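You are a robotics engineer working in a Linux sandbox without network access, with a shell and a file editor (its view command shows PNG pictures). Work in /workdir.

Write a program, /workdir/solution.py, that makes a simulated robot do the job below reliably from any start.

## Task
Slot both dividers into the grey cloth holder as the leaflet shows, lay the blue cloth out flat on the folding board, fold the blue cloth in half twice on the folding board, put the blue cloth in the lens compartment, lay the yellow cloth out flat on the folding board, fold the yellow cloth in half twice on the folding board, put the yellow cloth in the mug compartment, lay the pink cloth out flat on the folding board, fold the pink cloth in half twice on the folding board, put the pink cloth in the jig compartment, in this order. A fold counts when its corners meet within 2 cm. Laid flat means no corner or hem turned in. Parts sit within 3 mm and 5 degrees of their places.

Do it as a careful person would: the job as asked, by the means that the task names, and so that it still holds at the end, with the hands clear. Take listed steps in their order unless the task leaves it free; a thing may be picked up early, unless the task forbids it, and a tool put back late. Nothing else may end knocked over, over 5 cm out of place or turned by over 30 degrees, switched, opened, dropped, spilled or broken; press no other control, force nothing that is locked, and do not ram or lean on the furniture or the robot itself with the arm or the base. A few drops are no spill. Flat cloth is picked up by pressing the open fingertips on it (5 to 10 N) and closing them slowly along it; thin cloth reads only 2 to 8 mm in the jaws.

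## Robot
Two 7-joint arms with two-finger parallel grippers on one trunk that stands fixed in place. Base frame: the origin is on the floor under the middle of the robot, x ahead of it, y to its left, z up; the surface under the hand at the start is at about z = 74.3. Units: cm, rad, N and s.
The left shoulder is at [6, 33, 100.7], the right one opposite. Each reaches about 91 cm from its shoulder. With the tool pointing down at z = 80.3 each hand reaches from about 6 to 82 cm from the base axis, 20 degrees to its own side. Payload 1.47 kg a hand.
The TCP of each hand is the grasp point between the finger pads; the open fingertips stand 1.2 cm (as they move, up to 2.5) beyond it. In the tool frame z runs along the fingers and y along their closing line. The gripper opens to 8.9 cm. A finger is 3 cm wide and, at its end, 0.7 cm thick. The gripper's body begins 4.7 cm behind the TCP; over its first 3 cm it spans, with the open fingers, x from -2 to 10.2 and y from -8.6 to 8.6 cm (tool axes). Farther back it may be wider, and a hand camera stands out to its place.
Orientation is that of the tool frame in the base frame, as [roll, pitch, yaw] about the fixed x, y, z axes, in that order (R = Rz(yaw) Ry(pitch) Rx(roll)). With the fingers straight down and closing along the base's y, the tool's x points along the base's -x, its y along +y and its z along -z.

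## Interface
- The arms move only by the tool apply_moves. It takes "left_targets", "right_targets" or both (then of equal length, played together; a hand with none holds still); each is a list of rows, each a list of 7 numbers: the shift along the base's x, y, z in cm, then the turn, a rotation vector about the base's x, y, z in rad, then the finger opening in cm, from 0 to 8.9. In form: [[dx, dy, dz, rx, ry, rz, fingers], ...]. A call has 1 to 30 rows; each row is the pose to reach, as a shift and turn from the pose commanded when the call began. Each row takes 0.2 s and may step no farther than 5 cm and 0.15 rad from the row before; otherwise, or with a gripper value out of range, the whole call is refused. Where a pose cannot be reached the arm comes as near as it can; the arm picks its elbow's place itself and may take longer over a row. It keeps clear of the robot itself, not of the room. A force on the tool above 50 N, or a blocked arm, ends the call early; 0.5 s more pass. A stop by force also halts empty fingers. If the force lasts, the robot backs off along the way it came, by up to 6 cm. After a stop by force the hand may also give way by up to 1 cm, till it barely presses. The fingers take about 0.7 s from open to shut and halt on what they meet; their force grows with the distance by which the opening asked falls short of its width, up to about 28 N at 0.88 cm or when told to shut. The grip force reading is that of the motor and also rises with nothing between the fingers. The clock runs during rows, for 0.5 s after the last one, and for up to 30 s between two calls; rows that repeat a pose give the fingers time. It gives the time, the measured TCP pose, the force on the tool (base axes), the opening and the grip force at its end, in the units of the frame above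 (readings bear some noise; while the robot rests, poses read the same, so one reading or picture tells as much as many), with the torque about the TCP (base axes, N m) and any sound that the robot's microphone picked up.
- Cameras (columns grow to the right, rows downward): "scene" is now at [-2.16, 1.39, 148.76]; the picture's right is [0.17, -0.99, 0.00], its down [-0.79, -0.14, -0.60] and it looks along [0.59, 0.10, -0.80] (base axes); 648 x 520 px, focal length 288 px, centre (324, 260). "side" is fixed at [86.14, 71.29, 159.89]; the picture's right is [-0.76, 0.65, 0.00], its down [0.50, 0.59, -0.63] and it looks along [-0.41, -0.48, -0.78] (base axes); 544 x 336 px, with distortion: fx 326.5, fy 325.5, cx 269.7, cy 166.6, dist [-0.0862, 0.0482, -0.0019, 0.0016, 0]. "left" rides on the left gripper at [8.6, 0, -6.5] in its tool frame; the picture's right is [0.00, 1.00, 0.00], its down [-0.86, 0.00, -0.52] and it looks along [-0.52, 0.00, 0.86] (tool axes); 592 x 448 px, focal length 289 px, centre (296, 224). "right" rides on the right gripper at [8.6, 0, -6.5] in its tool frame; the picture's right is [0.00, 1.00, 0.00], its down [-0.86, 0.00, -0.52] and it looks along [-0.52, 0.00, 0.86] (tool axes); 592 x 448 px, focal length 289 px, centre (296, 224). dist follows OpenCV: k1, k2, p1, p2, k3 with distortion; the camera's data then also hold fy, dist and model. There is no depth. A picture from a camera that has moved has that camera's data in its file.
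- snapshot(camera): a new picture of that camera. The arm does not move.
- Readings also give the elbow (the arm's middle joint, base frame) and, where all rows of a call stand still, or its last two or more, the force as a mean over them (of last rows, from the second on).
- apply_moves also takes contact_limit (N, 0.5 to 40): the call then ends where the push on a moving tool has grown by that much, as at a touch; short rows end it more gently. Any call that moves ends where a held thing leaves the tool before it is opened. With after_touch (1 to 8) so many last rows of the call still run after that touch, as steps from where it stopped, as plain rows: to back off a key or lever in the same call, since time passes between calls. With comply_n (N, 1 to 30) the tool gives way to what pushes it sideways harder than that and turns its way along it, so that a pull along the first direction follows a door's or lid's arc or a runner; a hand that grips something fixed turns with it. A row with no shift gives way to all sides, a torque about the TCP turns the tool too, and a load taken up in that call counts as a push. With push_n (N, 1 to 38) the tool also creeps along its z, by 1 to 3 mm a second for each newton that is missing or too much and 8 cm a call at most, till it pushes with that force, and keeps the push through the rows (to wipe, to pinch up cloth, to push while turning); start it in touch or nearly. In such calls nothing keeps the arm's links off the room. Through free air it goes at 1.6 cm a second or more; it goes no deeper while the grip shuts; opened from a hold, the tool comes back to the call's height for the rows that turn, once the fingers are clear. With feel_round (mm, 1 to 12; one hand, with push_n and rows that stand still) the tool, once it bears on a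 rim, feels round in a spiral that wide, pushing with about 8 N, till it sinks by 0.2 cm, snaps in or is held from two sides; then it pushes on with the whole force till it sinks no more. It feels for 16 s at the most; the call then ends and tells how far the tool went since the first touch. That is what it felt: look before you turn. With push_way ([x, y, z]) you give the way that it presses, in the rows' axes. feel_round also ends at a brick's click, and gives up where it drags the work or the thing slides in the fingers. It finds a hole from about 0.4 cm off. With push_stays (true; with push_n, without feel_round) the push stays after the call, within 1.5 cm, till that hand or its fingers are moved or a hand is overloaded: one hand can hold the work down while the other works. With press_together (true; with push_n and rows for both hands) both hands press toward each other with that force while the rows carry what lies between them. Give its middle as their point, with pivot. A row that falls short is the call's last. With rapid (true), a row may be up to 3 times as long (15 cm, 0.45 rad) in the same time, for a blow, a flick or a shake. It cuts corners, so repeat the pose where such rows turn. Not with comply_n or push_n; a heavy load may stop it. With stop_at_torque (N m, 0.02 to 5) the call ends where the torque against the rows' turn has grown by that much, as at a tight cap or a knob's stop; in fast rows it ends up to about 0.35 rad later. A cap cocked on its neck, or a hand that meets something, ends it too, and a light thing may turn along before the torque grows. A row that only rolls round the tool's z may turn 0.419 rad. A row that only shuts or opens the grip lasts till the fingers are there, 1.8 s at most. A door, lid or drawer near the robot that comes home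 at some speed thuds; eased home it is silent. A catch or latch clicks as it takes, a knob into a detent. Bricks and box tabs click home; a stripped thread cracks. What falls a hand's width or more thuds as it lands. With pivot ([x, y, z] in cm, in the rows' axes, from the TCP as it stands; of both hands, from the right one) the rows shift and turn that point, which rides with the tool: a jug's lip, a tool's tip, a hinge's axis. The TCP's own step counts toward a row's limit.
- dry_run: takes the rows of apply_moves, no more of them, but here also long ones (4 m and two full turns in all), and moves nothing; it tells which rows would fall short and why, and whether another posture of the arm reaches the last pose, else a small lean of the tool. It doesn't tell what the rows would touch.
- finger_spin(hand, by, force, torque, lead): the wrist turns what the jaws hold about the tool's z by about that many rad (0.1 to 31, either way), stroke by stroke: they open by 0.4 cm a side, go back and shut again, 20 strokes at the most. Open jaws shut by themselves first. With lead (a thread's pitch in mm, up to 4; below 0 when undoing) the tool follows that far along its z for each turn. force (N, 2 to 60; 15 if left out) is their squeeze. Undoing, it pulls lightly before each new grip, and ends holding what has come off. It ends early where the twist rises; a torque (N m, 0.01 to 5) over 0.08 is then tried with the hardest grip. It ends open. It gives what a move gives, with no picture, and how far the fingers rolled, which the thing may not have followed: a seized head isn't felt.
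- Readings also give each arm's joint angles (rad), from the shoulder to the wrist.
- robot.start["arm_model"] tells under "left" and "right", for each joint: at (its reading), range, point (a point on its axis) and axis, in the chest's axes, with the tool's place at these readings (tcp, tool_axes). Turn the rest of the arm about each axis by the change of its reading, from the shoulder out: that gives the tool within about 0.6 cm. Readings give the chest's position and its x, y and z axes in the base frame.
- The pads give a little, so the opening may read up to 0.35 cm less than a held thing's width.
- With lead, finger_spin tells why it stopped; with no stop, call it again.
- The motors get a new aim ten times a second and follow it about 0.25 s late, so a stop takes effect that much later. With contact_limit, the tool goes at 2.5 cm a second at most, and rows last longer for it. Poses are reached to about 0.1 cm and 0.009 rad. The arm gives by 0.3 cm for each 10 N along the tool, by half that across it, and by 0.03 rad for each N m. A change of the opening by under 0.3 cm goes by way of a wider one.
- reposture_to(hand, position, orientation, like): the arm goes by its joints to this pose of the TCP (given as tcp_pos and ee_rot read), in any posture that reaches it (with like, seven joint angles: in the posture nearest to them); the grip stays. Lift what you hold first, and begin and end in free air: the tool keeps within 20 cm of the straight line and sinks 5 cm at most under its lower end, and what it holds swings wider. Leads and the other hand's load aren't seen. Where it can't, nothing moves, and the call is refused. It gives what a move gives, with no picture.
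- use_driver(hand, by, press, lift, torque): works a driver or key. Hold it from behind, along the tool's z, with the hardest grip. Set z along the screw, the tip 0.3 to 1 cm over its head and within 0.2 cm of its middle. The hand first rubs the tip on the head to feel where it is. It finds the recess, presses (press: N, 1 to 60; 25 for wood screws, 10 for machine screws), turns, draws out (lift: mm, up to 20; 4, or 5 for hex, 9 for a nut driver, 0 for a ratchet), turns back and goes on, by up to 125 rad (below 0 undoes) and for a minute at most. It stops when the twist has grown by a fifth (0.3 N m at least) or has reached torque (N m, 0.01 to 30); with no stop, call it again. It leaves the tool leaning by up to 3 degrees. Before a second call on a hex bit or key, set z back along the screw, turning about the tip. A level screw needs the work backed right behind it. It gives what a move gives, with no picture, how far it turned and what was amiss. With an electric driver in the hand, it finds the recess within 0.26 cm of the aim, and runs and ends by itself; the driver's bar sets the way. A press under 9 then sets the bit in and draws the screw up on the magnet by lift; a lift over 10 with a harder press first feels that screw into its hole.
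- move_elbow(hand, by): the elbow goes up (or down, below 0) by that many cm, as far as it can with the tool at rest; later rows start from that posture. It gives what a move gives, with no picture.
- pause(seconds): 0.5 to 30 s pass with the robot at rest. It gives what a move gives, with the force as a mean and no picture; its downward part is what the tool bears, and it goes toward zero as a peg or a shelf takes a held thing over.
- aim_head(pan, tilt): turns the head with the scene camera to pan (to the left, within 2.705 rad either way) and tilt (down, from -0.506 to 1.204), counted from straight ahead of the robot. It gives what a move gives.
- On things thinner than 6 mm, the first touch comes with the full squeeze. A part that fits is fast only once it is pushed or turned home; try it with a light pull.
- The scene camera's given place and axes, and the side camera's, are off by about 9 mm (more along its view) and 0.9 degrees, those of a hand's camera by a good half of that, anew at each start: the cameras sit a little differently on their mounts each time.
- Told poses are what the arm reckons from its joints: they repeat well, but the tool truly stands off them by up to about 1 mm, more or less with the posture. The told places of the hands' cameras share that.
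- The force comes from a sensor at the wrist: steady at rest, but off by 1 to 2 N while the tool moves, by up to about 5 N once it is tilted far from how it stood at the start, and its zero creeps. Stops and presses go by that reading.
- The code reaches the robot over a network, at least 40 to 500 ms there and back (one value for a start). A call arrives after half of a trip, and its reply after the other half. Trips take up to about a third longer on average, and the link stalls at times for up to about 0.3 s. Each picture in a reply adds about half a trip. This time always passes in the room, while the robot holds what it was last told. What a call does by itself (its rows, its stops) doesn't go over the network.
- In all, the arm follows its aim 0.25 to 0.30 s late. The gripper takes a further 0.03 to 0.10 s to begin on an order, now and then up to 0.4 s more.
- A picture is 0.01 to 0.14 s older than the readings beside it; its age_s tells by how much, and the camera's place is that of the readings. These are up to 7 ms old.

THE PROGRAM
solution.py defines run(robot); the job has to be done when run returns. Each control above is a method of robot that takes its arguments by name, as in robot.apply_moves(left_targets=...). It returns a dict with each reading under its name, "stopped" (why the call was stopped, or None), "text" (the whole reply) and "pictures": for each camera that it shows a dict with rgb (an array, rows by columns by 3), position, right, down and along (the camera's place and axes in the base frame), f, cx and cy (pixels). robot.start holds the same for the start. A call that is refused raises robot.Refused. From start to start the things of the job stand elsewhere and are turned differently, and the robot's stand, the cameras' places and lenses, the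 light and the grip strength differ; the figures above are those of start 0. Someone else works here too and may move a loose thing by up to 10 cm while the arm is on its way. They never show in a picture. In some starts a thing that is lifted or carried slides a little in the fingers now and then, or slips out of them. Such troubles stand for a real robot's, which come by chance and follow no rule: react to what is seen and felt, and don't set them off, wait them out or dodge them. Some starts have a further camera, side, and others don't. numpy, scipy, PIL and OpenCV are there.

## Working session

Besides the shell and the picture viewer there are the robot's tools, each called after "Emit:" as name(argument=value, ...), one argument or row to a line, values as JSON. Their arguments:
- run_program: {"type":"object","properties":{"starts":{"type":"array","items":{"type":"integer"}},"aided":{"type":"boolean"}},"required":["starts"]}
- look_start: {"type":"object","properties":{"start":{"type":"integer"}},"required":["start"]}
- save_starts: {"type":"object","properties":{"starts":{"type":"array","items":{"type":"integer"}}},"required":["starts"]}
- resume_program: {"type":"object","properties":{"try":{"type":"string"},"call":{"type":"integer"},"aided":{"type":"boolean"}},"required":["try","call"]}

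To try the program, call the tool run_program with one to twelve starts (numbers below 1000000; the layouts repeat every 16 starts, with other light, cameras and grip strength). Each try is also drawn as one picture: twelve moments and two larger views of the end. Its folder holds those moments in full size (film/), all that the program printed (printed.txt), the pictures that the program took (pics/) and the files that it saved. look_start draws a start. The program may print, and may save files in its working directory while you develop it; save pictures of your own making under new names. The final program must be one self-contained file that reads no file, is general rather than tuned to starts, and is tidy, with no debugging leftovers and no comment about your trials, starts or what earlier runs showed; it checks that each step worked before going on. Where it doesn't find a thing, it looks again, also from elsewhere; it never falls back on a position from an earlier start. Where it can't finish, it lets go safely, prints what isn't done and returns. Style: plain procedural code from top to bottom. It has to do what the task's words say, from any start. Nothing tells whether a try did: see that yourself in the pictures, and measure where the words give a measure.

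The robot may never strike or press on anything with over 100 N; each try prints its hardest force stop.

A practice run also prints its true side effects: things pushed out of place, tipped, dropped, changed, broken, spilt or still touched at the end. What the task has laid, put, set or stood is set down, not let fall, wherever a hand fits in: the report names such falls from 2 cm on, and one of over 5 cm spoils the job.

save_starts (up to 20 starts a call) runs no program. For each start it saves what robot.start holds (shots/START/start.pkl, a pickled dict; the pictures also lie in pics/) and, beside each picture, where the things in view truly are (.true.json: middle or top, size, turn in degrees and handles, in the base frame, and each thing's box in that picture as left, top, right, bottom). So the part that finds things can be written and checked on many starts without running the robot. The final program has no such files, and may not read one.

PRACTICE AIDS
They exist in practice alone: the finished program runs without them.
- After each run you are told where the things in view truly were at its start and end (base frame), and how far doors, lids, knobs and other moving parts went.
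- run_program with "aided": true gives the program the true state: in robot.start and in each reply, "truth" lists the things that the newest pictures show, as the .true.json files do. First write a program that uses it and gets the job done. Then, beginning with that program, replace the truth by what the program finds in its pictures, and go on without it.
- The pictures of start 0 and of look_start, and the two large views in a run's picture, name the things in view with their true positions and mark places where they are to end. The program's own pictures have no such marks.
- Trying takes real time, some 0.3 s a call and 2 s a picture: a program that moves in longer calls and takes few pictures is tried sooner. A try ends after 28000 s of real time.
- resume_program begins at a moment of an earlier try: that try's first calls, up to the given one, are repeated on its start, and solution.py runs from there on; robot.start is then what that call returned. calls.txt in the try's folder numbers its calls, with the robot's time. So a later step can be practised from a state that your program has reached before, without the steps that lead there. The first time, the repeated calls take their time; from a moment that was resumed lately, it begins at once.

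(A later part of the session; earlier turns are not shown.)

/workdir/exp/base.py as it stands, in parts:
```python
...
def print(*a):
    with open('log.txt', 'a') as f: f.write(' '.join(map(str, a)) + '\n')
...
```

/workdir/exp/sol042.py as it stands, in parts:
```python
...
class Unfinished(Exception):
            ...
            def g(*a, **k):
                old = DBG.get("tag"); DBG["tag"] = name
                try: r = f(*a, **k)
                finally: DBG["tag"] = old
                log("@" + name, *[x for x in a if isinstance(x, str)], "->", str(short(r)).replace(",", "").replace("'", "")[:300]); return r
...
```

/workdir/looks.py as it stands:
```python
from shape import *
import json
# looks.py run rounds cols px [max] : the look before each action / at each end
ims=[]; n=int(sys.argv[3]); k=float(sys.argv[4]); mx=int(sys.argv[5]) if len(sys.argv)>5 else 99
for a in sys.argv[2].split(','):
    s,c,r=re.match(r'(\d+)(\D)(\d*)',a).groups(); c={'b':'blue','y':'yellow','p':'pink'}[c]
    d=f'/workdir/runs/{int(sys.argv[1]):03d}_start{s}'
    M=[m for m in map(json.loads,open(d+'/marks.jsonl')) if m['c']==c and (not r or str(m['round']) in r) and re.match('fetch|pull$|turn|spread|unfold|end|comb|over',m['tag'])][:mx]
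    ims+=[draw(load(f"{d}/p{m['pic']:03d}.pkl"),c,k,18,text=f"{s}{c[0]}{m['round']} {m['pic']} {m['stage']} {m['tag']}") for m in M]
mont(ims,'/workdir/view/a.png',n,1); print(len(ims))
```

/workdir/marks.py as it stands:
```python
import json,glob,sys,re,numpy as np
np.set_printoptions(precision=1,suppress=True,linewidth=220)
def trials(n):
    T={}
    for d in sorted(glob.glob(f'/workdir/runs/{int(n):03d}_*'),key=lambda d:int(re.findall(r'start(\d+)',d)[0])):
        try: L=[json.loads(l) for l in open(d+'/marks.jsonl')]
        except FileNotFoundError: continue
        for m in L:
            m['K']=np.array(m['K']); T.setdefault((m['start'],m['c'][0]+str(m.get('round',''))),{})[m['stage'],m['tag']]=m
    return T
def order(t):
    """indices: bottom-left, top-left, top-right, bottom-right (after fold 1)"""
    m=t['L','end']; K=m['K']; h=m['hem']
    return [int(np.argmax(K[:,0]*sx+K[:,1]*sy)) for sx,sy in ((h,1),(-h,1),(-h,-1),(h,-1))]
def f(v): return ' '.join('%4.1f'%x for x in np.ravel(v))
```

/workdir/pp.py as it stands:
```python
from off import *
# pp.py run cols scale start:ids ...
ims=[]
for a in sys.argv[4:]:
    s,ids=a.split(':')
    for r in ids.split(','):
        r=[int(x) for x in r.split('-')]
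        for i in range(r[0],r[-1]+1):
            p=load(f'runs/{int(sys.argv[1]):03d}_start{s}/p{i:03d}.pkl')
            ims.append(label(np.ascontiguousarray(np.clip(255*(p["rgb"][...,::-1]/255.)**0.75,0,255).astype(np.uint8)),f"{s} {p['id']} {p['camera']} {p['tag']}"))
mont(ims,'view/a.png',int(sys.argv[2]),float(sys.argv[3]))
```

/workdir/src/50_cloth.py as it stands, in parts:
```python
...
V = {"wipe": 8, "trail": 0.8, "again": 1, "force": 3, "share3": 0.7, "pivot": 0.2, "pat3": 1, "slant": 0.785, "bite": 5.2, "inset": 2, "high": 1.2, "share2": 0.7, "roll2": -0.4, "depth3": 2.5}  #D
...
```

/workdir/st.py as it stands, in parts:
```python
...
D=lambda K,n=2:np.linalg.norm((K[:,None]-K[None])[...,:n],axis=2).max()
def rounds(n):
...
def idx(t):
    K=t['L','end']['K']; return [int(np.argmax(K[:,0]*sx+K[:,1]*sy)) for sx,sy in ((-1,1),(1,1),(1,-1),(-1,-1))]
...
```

```bash
cd /workdir; python3 pp.py 45 3 0.9 103:18,23 108:18,23,25,27
```

```text
(no output)
```

View /workdir/view/a.png

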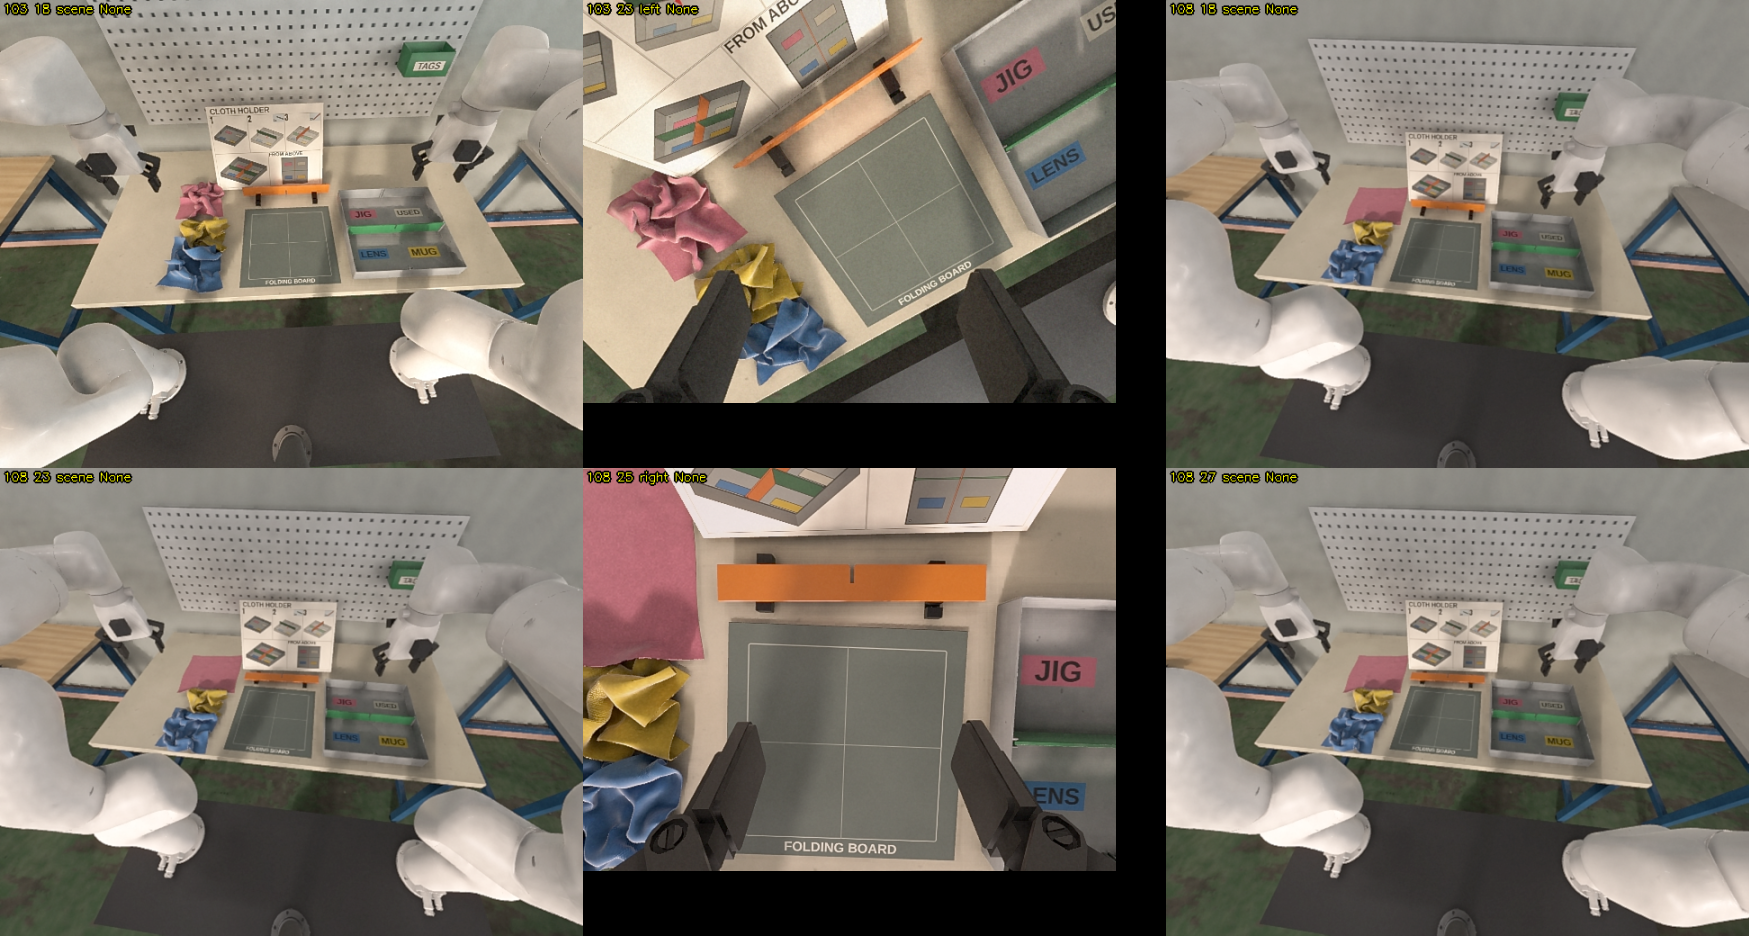

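```bash
cd /workdir
python3 - <<'E'
from st import *
for name,L,t in rounds(45):
    for st,h in (('F2','left'),('S','right')):
        P=[m for m in L if m['stage']==st and m['tag'] in('pinched','ready','shoved')]
        if P: print(name,st,P[0]['V']['share2' if st=='F2' else 'share3'],P[0]['V']['roll2' if st=='F2' else 'depth3'],' '.join('%.2f'%m['hands'][h][3] if m['tag']=='pinched' else m['tag'][0]+('%.1f'%D(m['K']) if m['tag']=='ready' else '') for m in P))
print()
for n in (42,45):
  for name,L,t in rounds(n):
    if ('F2','end') not in t: continue
    i=idx(t); g=lambda tag:t['F2',tag]['K'][i]; H=lambda tag:np.array(t['F2',tag]['hands']['left'])[:3]; a,b,c,d=np.array(t['F2','ready']['V']['fig']); V=t['F2','end']['V']
    print(name,V.get('share2'),'len',f(np.linalg.norm((g('pinched')[2:]-H('pinched'))[:,[0,2]],axis=1)),'flap',f((g('end')[2:]-H('held'))[:,0]),'dy',f([(g('pinched')[3]-H('pinched'))[1],(g('end')[3]-H('held'))[1]]),'c err',f(g('ready')[0,:2]-c),f(g('ready')[1,:2]-c),'moved',f((g('pinched')[0]-g('ready')[0])[:2]),f((g('end')[0]-g('pinched')[0])[:2]),'skew',f((a-b)[0]))
E
```

```text
 97b0 F2 0.62 -0.55 s r25.8 0.25
 97b0 S 0.84 3.0 s r4.4 0.39
100b0 F2 0.86 -0.55 s r25.8 0.28
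100b0 S 0.84 2.5 s r1.4 0.45
100y0 F2 0.75 -0.55 s s r26.1 0.28
100y0 S 0.72 2.5 s r2.6 0.35 s s r3.0 0.35 s s r3.4 0.35 s
105b0 F2 0.75 -0.4 s r26.1 0.27
105b0 S 0.72 2.5 s r2.2 0.46
105y0 F2 0.75 -0.55 s r25.6 0.27
105y0 S 0.72 2.5 s s r1.6 0.34 s s r1.8 0.34 s s
106b0 F2 0.86 -0.55 s r26.3 0.41
106b0 S 0.72 3.0 s r1.8 0.52
106y0 F2 0.75 -0.55 s r26.0 0.85 0.22
106y0 S 0.72 2.5 s r2.2 0.37
106p0 F2 0.75 -0.4 s r25.7 0.30
109b0 F2 0.62 -0.55 s s r25.2 s r25.2 s r25.1 s r25.1 0.24
109b0 S 0.84 2.5 s r3.8 0.37
109y0 F2 0.62 -0.55 s s r25.8 s r25.8 0.27
109y0 S 0.72 2.5 s r2.7 0.37
111b0 F2 0.75 -0.4 s r25.9 0.28
111b0 S 0.72 3.0 s r1.2 0.43

  0b0 None len  2.1  2.7 flap  2.9  2.3 dy -4.7 -5.5 c err -0.3 -0.1 -0.0  0.9 moved  0.0  0.0  0.1  0.0 skew -0.2
  0y0 None len  1.9  3.2 flap  5.0  3.0 dy -5.0 -5.8 c err  0.1 -0.1 -0.3  0.2 moved -0.4 -0.1  0.0  0.0 skew  0.8
  1b0 None len  2.3  3.0 flap  3.2  3.0 dy -5.5 -5.5 c err -0.8  0.6 -1.4  0.4 moved  0.0 -0.1  0.0  0.1 skew  0.4
  1y0 None len  2.3  2.3 flap  3.0  2.4 dy -5.3 -5.8 c err  0.0 -0.1 -0.3  0.3 moved  0.0  0.0  0.1 -0.1 skew -1.3
  1p1 None len  2.7  3.0 flap  3.8  3.5 dy -5.7 -6.1 c err -0.3  0.1 -0.3  0.3 moved -0.3  0.1  0.1 -0.1 skew  0.4
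  2b0 None len  1.6  2.3 flap  2.4  2.3 dy -5.1 -5.8 c err -1.3 -0.2 -0.4  0.4 moved -0.3  0.0  0.1 -0.1 skew -0.9
  2y0 None len  1.7  2.6 flap  3.4  3.4 dy -5.9 -5.8 c err -0.7 -0.2  0.1 -0.1 moved -0.4  0.0  0.1 -0.1 skew  1.0
  3b0 None len  2.6  2.5 flap  3.2  2.4 dy -5.3 -5.8 c err  0.1 -0.2 -0.0  0.1 moved  0.0  0.0  0.0  0.0 skew -0.6
  3y0 None len  0.6  2.4 flap -0.1  2.0 dy -5.4 -5.9 c err  0.1  0.3 -0.6 -0.4 moved -0.4  0.0  0.0  0.0 skew -0.9
  3p0 None len  2.4  2.9 flap  3.8  3.4 dy -5.7 -6.0 c err  0.1  0.1 -0.6 -0.1 moved -0.2  0.0  0.2  0.0 skew  0.5
  4b1 None len  1.7  2.1 flap  2.6  2.7 dy -5.4 -5.3 c err  0.1 -0.7 -1.7  1.9 moved -0.3  0.0  0.1  0.2 skew -1.2
  6b0 None len  2.9  2.6 flap  4.0  3.0 dy -5.9 -6.1 c err -0.6  0.6 -0.2 -0.1 moved -0.1  0.0 -0.2  0.1 skew  0.4
  8b0 None len  2.6  2.2 flap  3.4  2.2 dy -5.0 -5.6 c err  0.3 -0.1 -0.4  0.1 moved -0.3 -0.1  0.0  0.0 skew -0.3
 10b0 None len  1.6  2.1 flap  2.9  2.8 dy -5.0 -5.2 c err -0.5 -0.2 -0.1  0.2 moved -0.1  0.0  0.1 -0.1 skew -1.3
 11b1 None len  2.2  2.1 flap  2.9  2.4 dy -5.4 -5.7 c err  0.3 -0.2 -0.3  0.3 moved -0.1  0.0 -0.1  0.0 skew -0.9
 13b0 None len  1.8  2.3 flap  3.4 -4.3 dy -4.9  0.3 c err -0.1 -0.2 -0.0  0.6 moved -0.3  0.2 -0.2  0.0 skew -0.4
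 15b0 None len  1.9  2.6 flap  3.5  3.6 dy -5.8 -5.9 c err -1.0  0.0 -0.0  0.6 moved -0.2  0.0  0.2 -0.1 skew  0.4
 15y0 None len  2.5  1.4 flap  3.2  0.7 dy -3.6 -4.7 c err  0.1 -0.2 -1.1  1.6 moved  0.0  0.0  0.0 -0.1 skew -0.4
 97b0 0.62 len  2.7  2.2 flap  3.1  2.3 dy -4.4 -4.7 c err  0.1 -1.0 -3.6 -0.9 moved -0.2  0.0  0.0 -0.1 skew -1.4
100b0 0.86 len  3.1  2.3 flap  3.8  2.5 dy -1.8 -2.0 c err  0.0  0.1  0.2  0.0 moved -0.2 -0.2  0.1  0.1 skew -0.1
100y0 0.75 len  2.4  2.2 flap  2.8  2.3 dy -3.2 -3.9 c err  0.1  0.5  0.3 -0.2 moved -0.2  0.0  0.5 -0.1 skew  0.6
105b0 0.75 len  1.6  2.4 flap  2.1  2.6 dy -2.6 -2.8 c err -0.6 -0.1  0.0  0.3 moved  0.0  0.0  0.2  0.0 skew -0.1
105y0 0.75 len  2.8  2.0 flap  3.3  2.2 dy -2.7 -2.9 c err -0.1  0.8 -0.4  0.0 moved  0.0  0.0  0.4  0.1 skew -2.0
106b0 0.86 len  1.7  2.0 flap  1.8  2.1 dy -1.5 -1.7 c err -0.6  0.7 -0.1  0.2 moved -0.4 -0.2  0.1  0.0 skew -0.5
106y0 0.75 len  1.7  0.8 flap  3.0  1.3 dy -2.9 -2.7 c err  0.0 -0.3 -0.8  0.0 moved  0.0  0.0  0.1  0.0 skew -1.2
106p0 0.75 len  2.6  2.1 flap  3.6  3.0 dy -3.6 -3.7 c err  0.2  0.4  0.0 -0.1 moved  0.0  0.0  0.1  0.0 skew  0.0
109b0 0.62 len  1.4  3.1 flap  1.3  0.6 dy -2.3 -4.5 c err  0.1 -0.3 -0.1 -0.2 moved -0.1  0.0  0.0  0.0 skew -0.3
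109y0 0.62 len  1.2  1.4 flap  2.0  0.6 dy -3.8 -4.2 c err  0.3  1.3 -0.2 -0.2 moved -0.3 -0.2 -0.2 -0.2 skew  0.2
111b0 0.75 len  3.1  2.3 flap  3.8  2.8 dy -3.2 -3.4 c err -0.1  0.5  0.1  0.1 moved -0.2 -0.1  0.2  0.0 skew -0.1
```

```bash
cd /workdir; python3 pp.py 45 4 0.8 100:37,38,39 105:42,43,44 106:69,70,71 109:77,78,79
```

```text
(no output)
```

View /workdir/view/a.png

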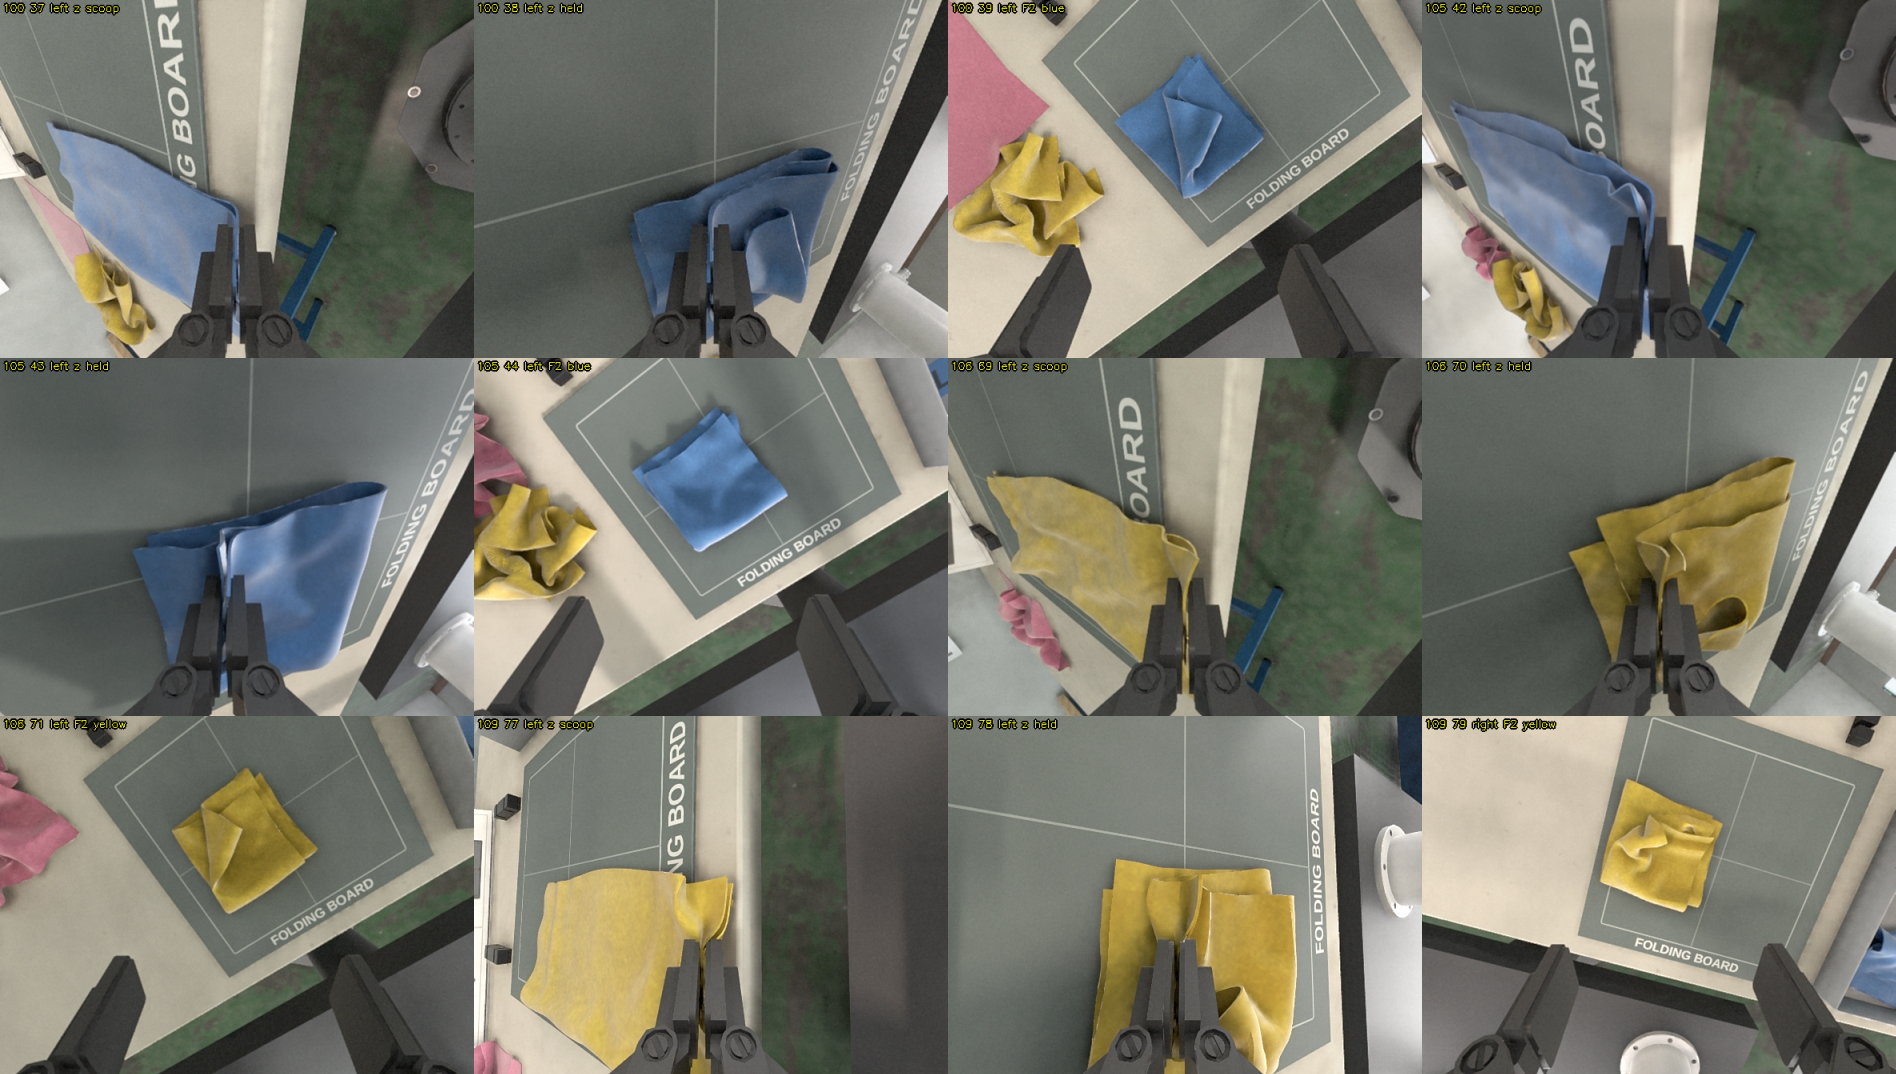

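```bash
cd /workdir
python3 looks.py 45 96b,98b,101b,110b,97b,105b,111y,105y,111b,106y,109p,100b 9 6 3
```

```text
36
```

View /workdir/view/a.png

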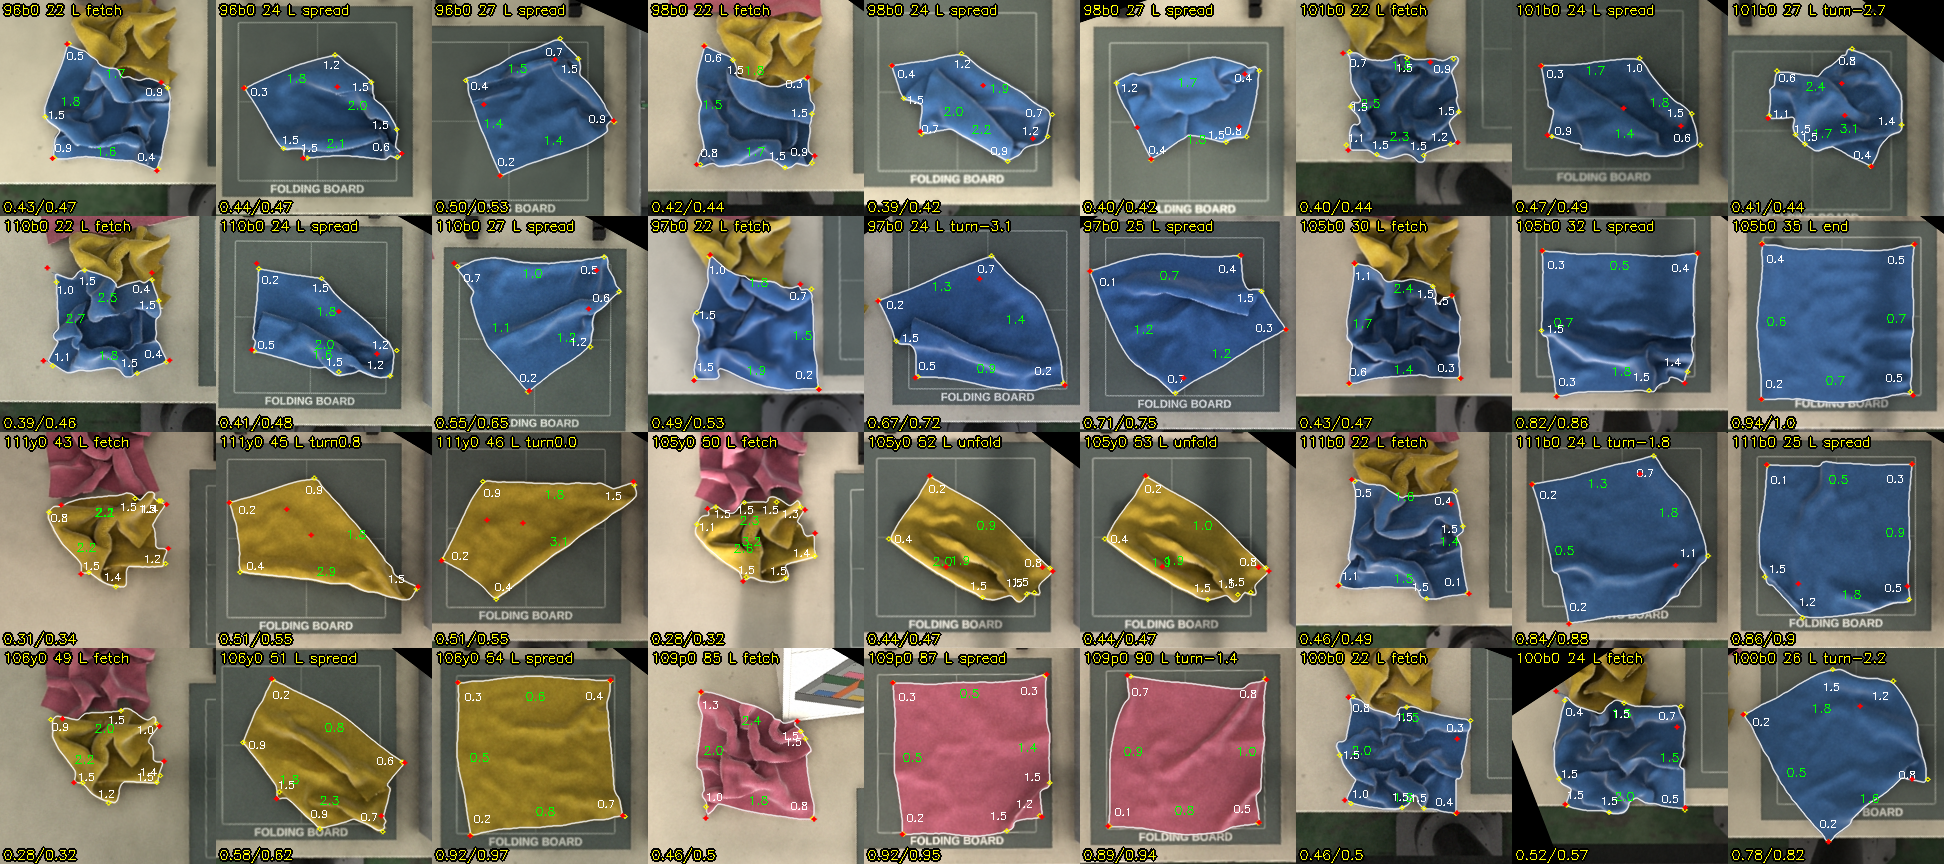

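```bash
cd /workdir; wc -l src/*.py; cat src/00_head.py src/10_motion.py
```

```text
  113 src/00_head.py
  125 src/10_motion.py
   89 src/20_camera.py
  216 src/30_survey.py
  203 src/40_dividers.py
  135 src/45_outline.py
  414 src/50_cloth.py
  205 src/60_fold.py
   44 src/99_run.py
 1544 total
"""Slot two dividers into the cloth holder, then lay out, fold and stow three cloths.

A hand pose is the vector (x, y, z, yaw, lean x, lean y, opening): the place of the shut
fingertips, the direction in which the hand camera stands out, the angle by which the
fingers point away from straight down, and the finger opening. Units are cm, rad and N.
"""
import contextlib
import itertools

import cv2
import numpy as np
from scipy.ndimage import gaussian_filter1d, maximum_filter1d
from scipy.optimize import least_squares
from scipy.spatial.transform import Rotation

# The robot.
HANDS = ("left", "right")
SIDE = {"left": 1, "right": -1}
OTHER = {"left": "right", "right": "left"}
TIP = 2.45              # shut fingertips beyond the TCP
WIDE = 8.9              # full finger opening
FINGER = 3.0            # width of a finger
FINGER_LINK = 5.5       # the fingers swing on links this long, and so draw back as they open
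HAND_LENGTH = 27.15     # fingertips to wrist, along the tool
WRIST_OFFSET = 7.6      # tool axis to wrist
ARM_LENGTH = 64.9       # shoulder to wrist, stretched
HANDS_APART = 13.0      # least distance between the shut hands
PLATFORM = 16.1         # front edge of the plate that the arms stand on
DOWN = [0, 0, -1]
CAMERA_AT = np.array([8.6, 0.0, -6.5 - TIP])    # from the fingertips, in tool axes

# The things.
WORK_LEVEL = 74.3       # rough height of the work surface, till it has been touched
BOARD = 32.0
BOARD_THICK = 0.3
CLOTH = 26.0
GRID = 13.23            # spacing of the white lines on the folding board
HOLDER = 34.2
HOLDER_FLOOR = 0.1      # above the top of the board
DIVIDER_LENGTH = 33.8
DIVIDER_THICK = 0.4
DIVIDER_HEIGHT = 4.5
BITE = 4.7              # from a cloth's edge to the inner finger, for a pinch
INSET = 1.6             # from the other edge to the middle of the fingers
HANG = 23.0             # of a cloth, below the fingers that hold its hem
SCOOP_ROLL = 0.62       # of the hand that grips it there
SCOOP_DEPTH = 2.5       # from the cloth's edge to those fingertips
FLAP = 3.4              # how far beyond the fingertips that edge falls when they let it go
DIP = 0.11              # tilt at which a divider's first end goes into its slot
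SLOTS = {"green": np.pi / 2, "orange": 0.0}     # in the leaflet's order, as yaw in the holder
SEARCH_PLACES = [(0, 0, 0), (0, 32, 0), (20, 32, 0), (0, 55, 0), (0, -37, 0), (20, 0, 0)]       # round the board
LABELS = {"blue": (-8.6, 8.6, 0), "yellow": (-8.6, -8.6, 0), "pink": (8.6, 8.6, 0)}
HUES = {"blue": (214, 22), "yellow": (46, 15), "pink": (350, 22), "green": (137, 28), "orange": (21, 10)}
TINTS = {"blue": (-1, 0, 1), "yellow": (0.4, 0.6, -1.2), "pink": (1, -1.5, 0.5)}      # weights of red, green, blue


class Unfinished(Exception):
    """A step of the job could not be completed."""


# ---------------------------------------------------------------- geometry

def unit(v):
    return np.asarray(v, float) / max(np.linalg.norm(v), 1e-9)


def heading(angle):
    return np.array([np.cos(angle), np.sin(angle)])


def bearing(v):
    return np.arctan2(v[1], v[0])


def wrapped(angle, near=0.0, period=2 * np.pi):
    return near + (angle - near + period / 2) % period - period / 2


def from_frame(frame, points):
    """Base coordinates of points given in a level frame (x, y, z, yaw)."""
    return Rotation.from_euler("z", frame[3]).apply(np.array(points, float)) + frame[:3]


def into_frame(frame, points):
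    return Rotation.from_euler("z", -frame[3]).apply(np.array(points, float) - frame[:3])


def pose(xy, z, yaw, lean=(0.0, 0.0), opening=0.0):
    return np.array([xy[0], xy[1], z, yaw, lean[0], lean[1], opening], float)


def changed(q, xy=None, z=None, yaw=None, lean=None, opening=None, by=None):
    q = np.array(q, float)
    for where, value in ((slice(0, 2), xy), (2, z), (3, yaw), (slice(4, 6), lean), (6, opening)):
        if value is not None:
            q[where] = value
    if by is not None:
        q[:len(by)] += by
    return q


def tool_axes(q):
    turn = Rotation.from_rotvec([q[5], -q[4], 0]) * Rotation.from_euler("z", q[3])
    return turn.as_matrix() * [1, -1, -1]


def pose_of(tip, axes, near_yaw, opening):
    down = axes[:, 2]
    lean = unit(down[:2]) * np.arctan2(np.hypot(*down[:2]), -down[2])
    out = Rotation.from_rotvec([-lean[1], lean[0], 0]).apply(axes[:, 0].copy())
    return pose(tip, tip[2], wrapped(bearing(out), near_yaw), lean, opening)


# ---------------------------------------------------------------- moving

def connect(robot):
    """The record of all that is known of the robot and the things."""
    start = robot.start
    job = {"robot": robot, "pose": {}, "aim": {}, "shoulder": {}, "mount": {}}
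    job["opening"] = {h: min(start[h + "_opening"], WIDE) for h in HANDS}
    for hand in HANDS:
        joint = np.array(start["arm_model"][hand]["point"][0])
        job["shoulder"][hand] = start["chest position"] + joint @ np.array(start["chest axes"])
    take_readings(job, start)
    return job


def take_readings(job, reply):
    job["reply"] = reply
    for hand in HANDS:
        axes = Rotation.from_euler("xyz", reply[hand + "_ee_rot"]).as_matrix()
        tip = reply[hand + "_tcp_pos"] + TIP * axes[:, 2]
        near = azimuth(job, hand, tip) + SIDE[hand] * reply[hand + "_joint angles"][6]
        job["pose"][hand] = pose_of(tip, axes, near, job["opening"][hand])
    return reply


def azimuth(job, hand, point):
    """Direction from the shoulder to a point: the yaw at which the wrist is in mid range."""
    return bearing(np.asarray(point)[:2] - job["shoulder"][hand][:2])


def stretch(job, hand, q):
    """Distance from the shoulder to the wrist at a pose."""
    down = tool_axes(q)[:, 2]
    span = q[:3] - HAND_LENGTH * down - job["shoulder"][hand]
    along = span @ down
    return np.hypot(along, np.linalg.norm(span - along * down) - WRIST_OFFSET)


def within_reach(job, hand, q):
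    """The pose, leaning no more than the arm needs to get there."""
    q = np.array(q, float)
    for _ in range(25):
        if stretch(job, hand, q) < ARM_LENGTH - 2.5:
            break
        q[4:6] += 0.03 * heading(azimuth(job, hand, q))
    return q


def fell_short(reply):
    return bool(reply["stopped"]) or "out of reach" in reply["text"]


def send(job, rows, **options):
    for hand in rows:
        job["opening"][hand] = rows[hand][-1][6]
        job["aim"].pop(hand, None)
    targets = {h + "_targets": np.array(rows[h], float).tolist() for h in rows}
    return take_readings(job, job["robot"].apply_moves(**targets, **options))


def row_between(start, end):
    first, last = tool_axes(start), tool_axes(end)
    shift = end[:3] - start[:3] - TIP * (last - first)[:, 2]
    return [*shift, *Rotation.from_matrix(last @ first.T).as_rotvec(), np.clip(end[6], 0, WIDE)]


def commanded(job, hand):
    """The pose that the hand was last told to take, as far as that is known."""
    return job["aim"].get(hand, job["pose"][hand])


def move(job, ways, step=4.3, turn=0.13, hold=0, **options):
    """Take each hand through its poses, in time with the other. True if it got to the end."""
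    ways = {h: np.vstack([commanded(job, h), way]) for h, way in ways.items()}
    legs = np.diff(np.array(list(ways.values())), axis=1)
    counts = np.maximum(np.linalg.norm(legs[..., :3], axis=2) / step,
                        np.linalg.norm(legs[..., 3:6], axis=2) / turn).max(axis=0)
    times = [i + k / n for i, n in enumerate(counts.astype(int) + 1) for k in range(1, n + 1)]
    times += times[-1:] * hold
    for part in np.array_split(times, (len(times) + 29) // 30):
        poses = {h: np.transpose([np.interp(part, range(len(way)), c) for c in way.T]) for h, way in ways.items()}
        rows = {h: [row_between(commanded(job, h), q) for q in poses[h]] for h in ways}
        if fell_short(send(job, rows, **options)):
            return False
        for hand in ways:
            lag = job["pose"][hand] - poses[hand][-1]
            if np.abs(lag[:3]).max() < 0.25 and np.abs(lag[3:6]).max() < 0.025:
                job["aim"][hand] = poses[hand][-1] + 0.4 * lag
    return True


def set_fingers(job, hands, opening, rows=1, **options):
    """Open or shut the fingers evenly over some rows, with the arms at rest."""
    steps = {h: np.linspace(job["opening"][h], opening, rows + 1)[1:] for h in hands}
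    return send(job, {h: [[0] * 6 + [w] for w in steps[h]] for h in hands}, **options)


def force_on(job, hand):
    return np.array(job["reply"][hand + "_wrist_force"])


def touch_down(job, hand, lowest, force=3.0, step=0.25):
    """Lower the hand till it meets something. The fingertips' height then, or None."""
    if move(job, {hand: changed(commanded(job, hand), z=lowest)}, step=step, contact_limit=force):
        return None
    return job["pose"][hand][2]


def rise(job, hands, z, **options):
    move(job, {h: changed(commanded(job, h), z=max(z, job["pose"][h][2])) for h in hands}, **options)


def untwist(job, hand):
    """Bring an arm that has wound itself up back to its plain posture, with the hand where it is."""
    joints = job["reply"][hand + "_joint angles"]
    if abs(joints[2]) > 1.2 or abs(joints[4]) > 1.2:
        q = job["pose"][hand]
        ahead = azimuth(job, hand, q)
        like = [ahead, 0, 0, joints[3], 0, abs(joints[5]), SIDE[hand] * (q[3] - ahead)]
        with contextlib.suppress(job["robot"].Refused):
            take_readings(job, job["robot"].reposture_to(
                hand=hand, position=job["reply"][hand + "_tcp_pos"], orientation=job["reply"][hand + "_ee_rot"],
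                like=[float(angle) for angle in like]))
            job["aim"].pop(hand, None)
```

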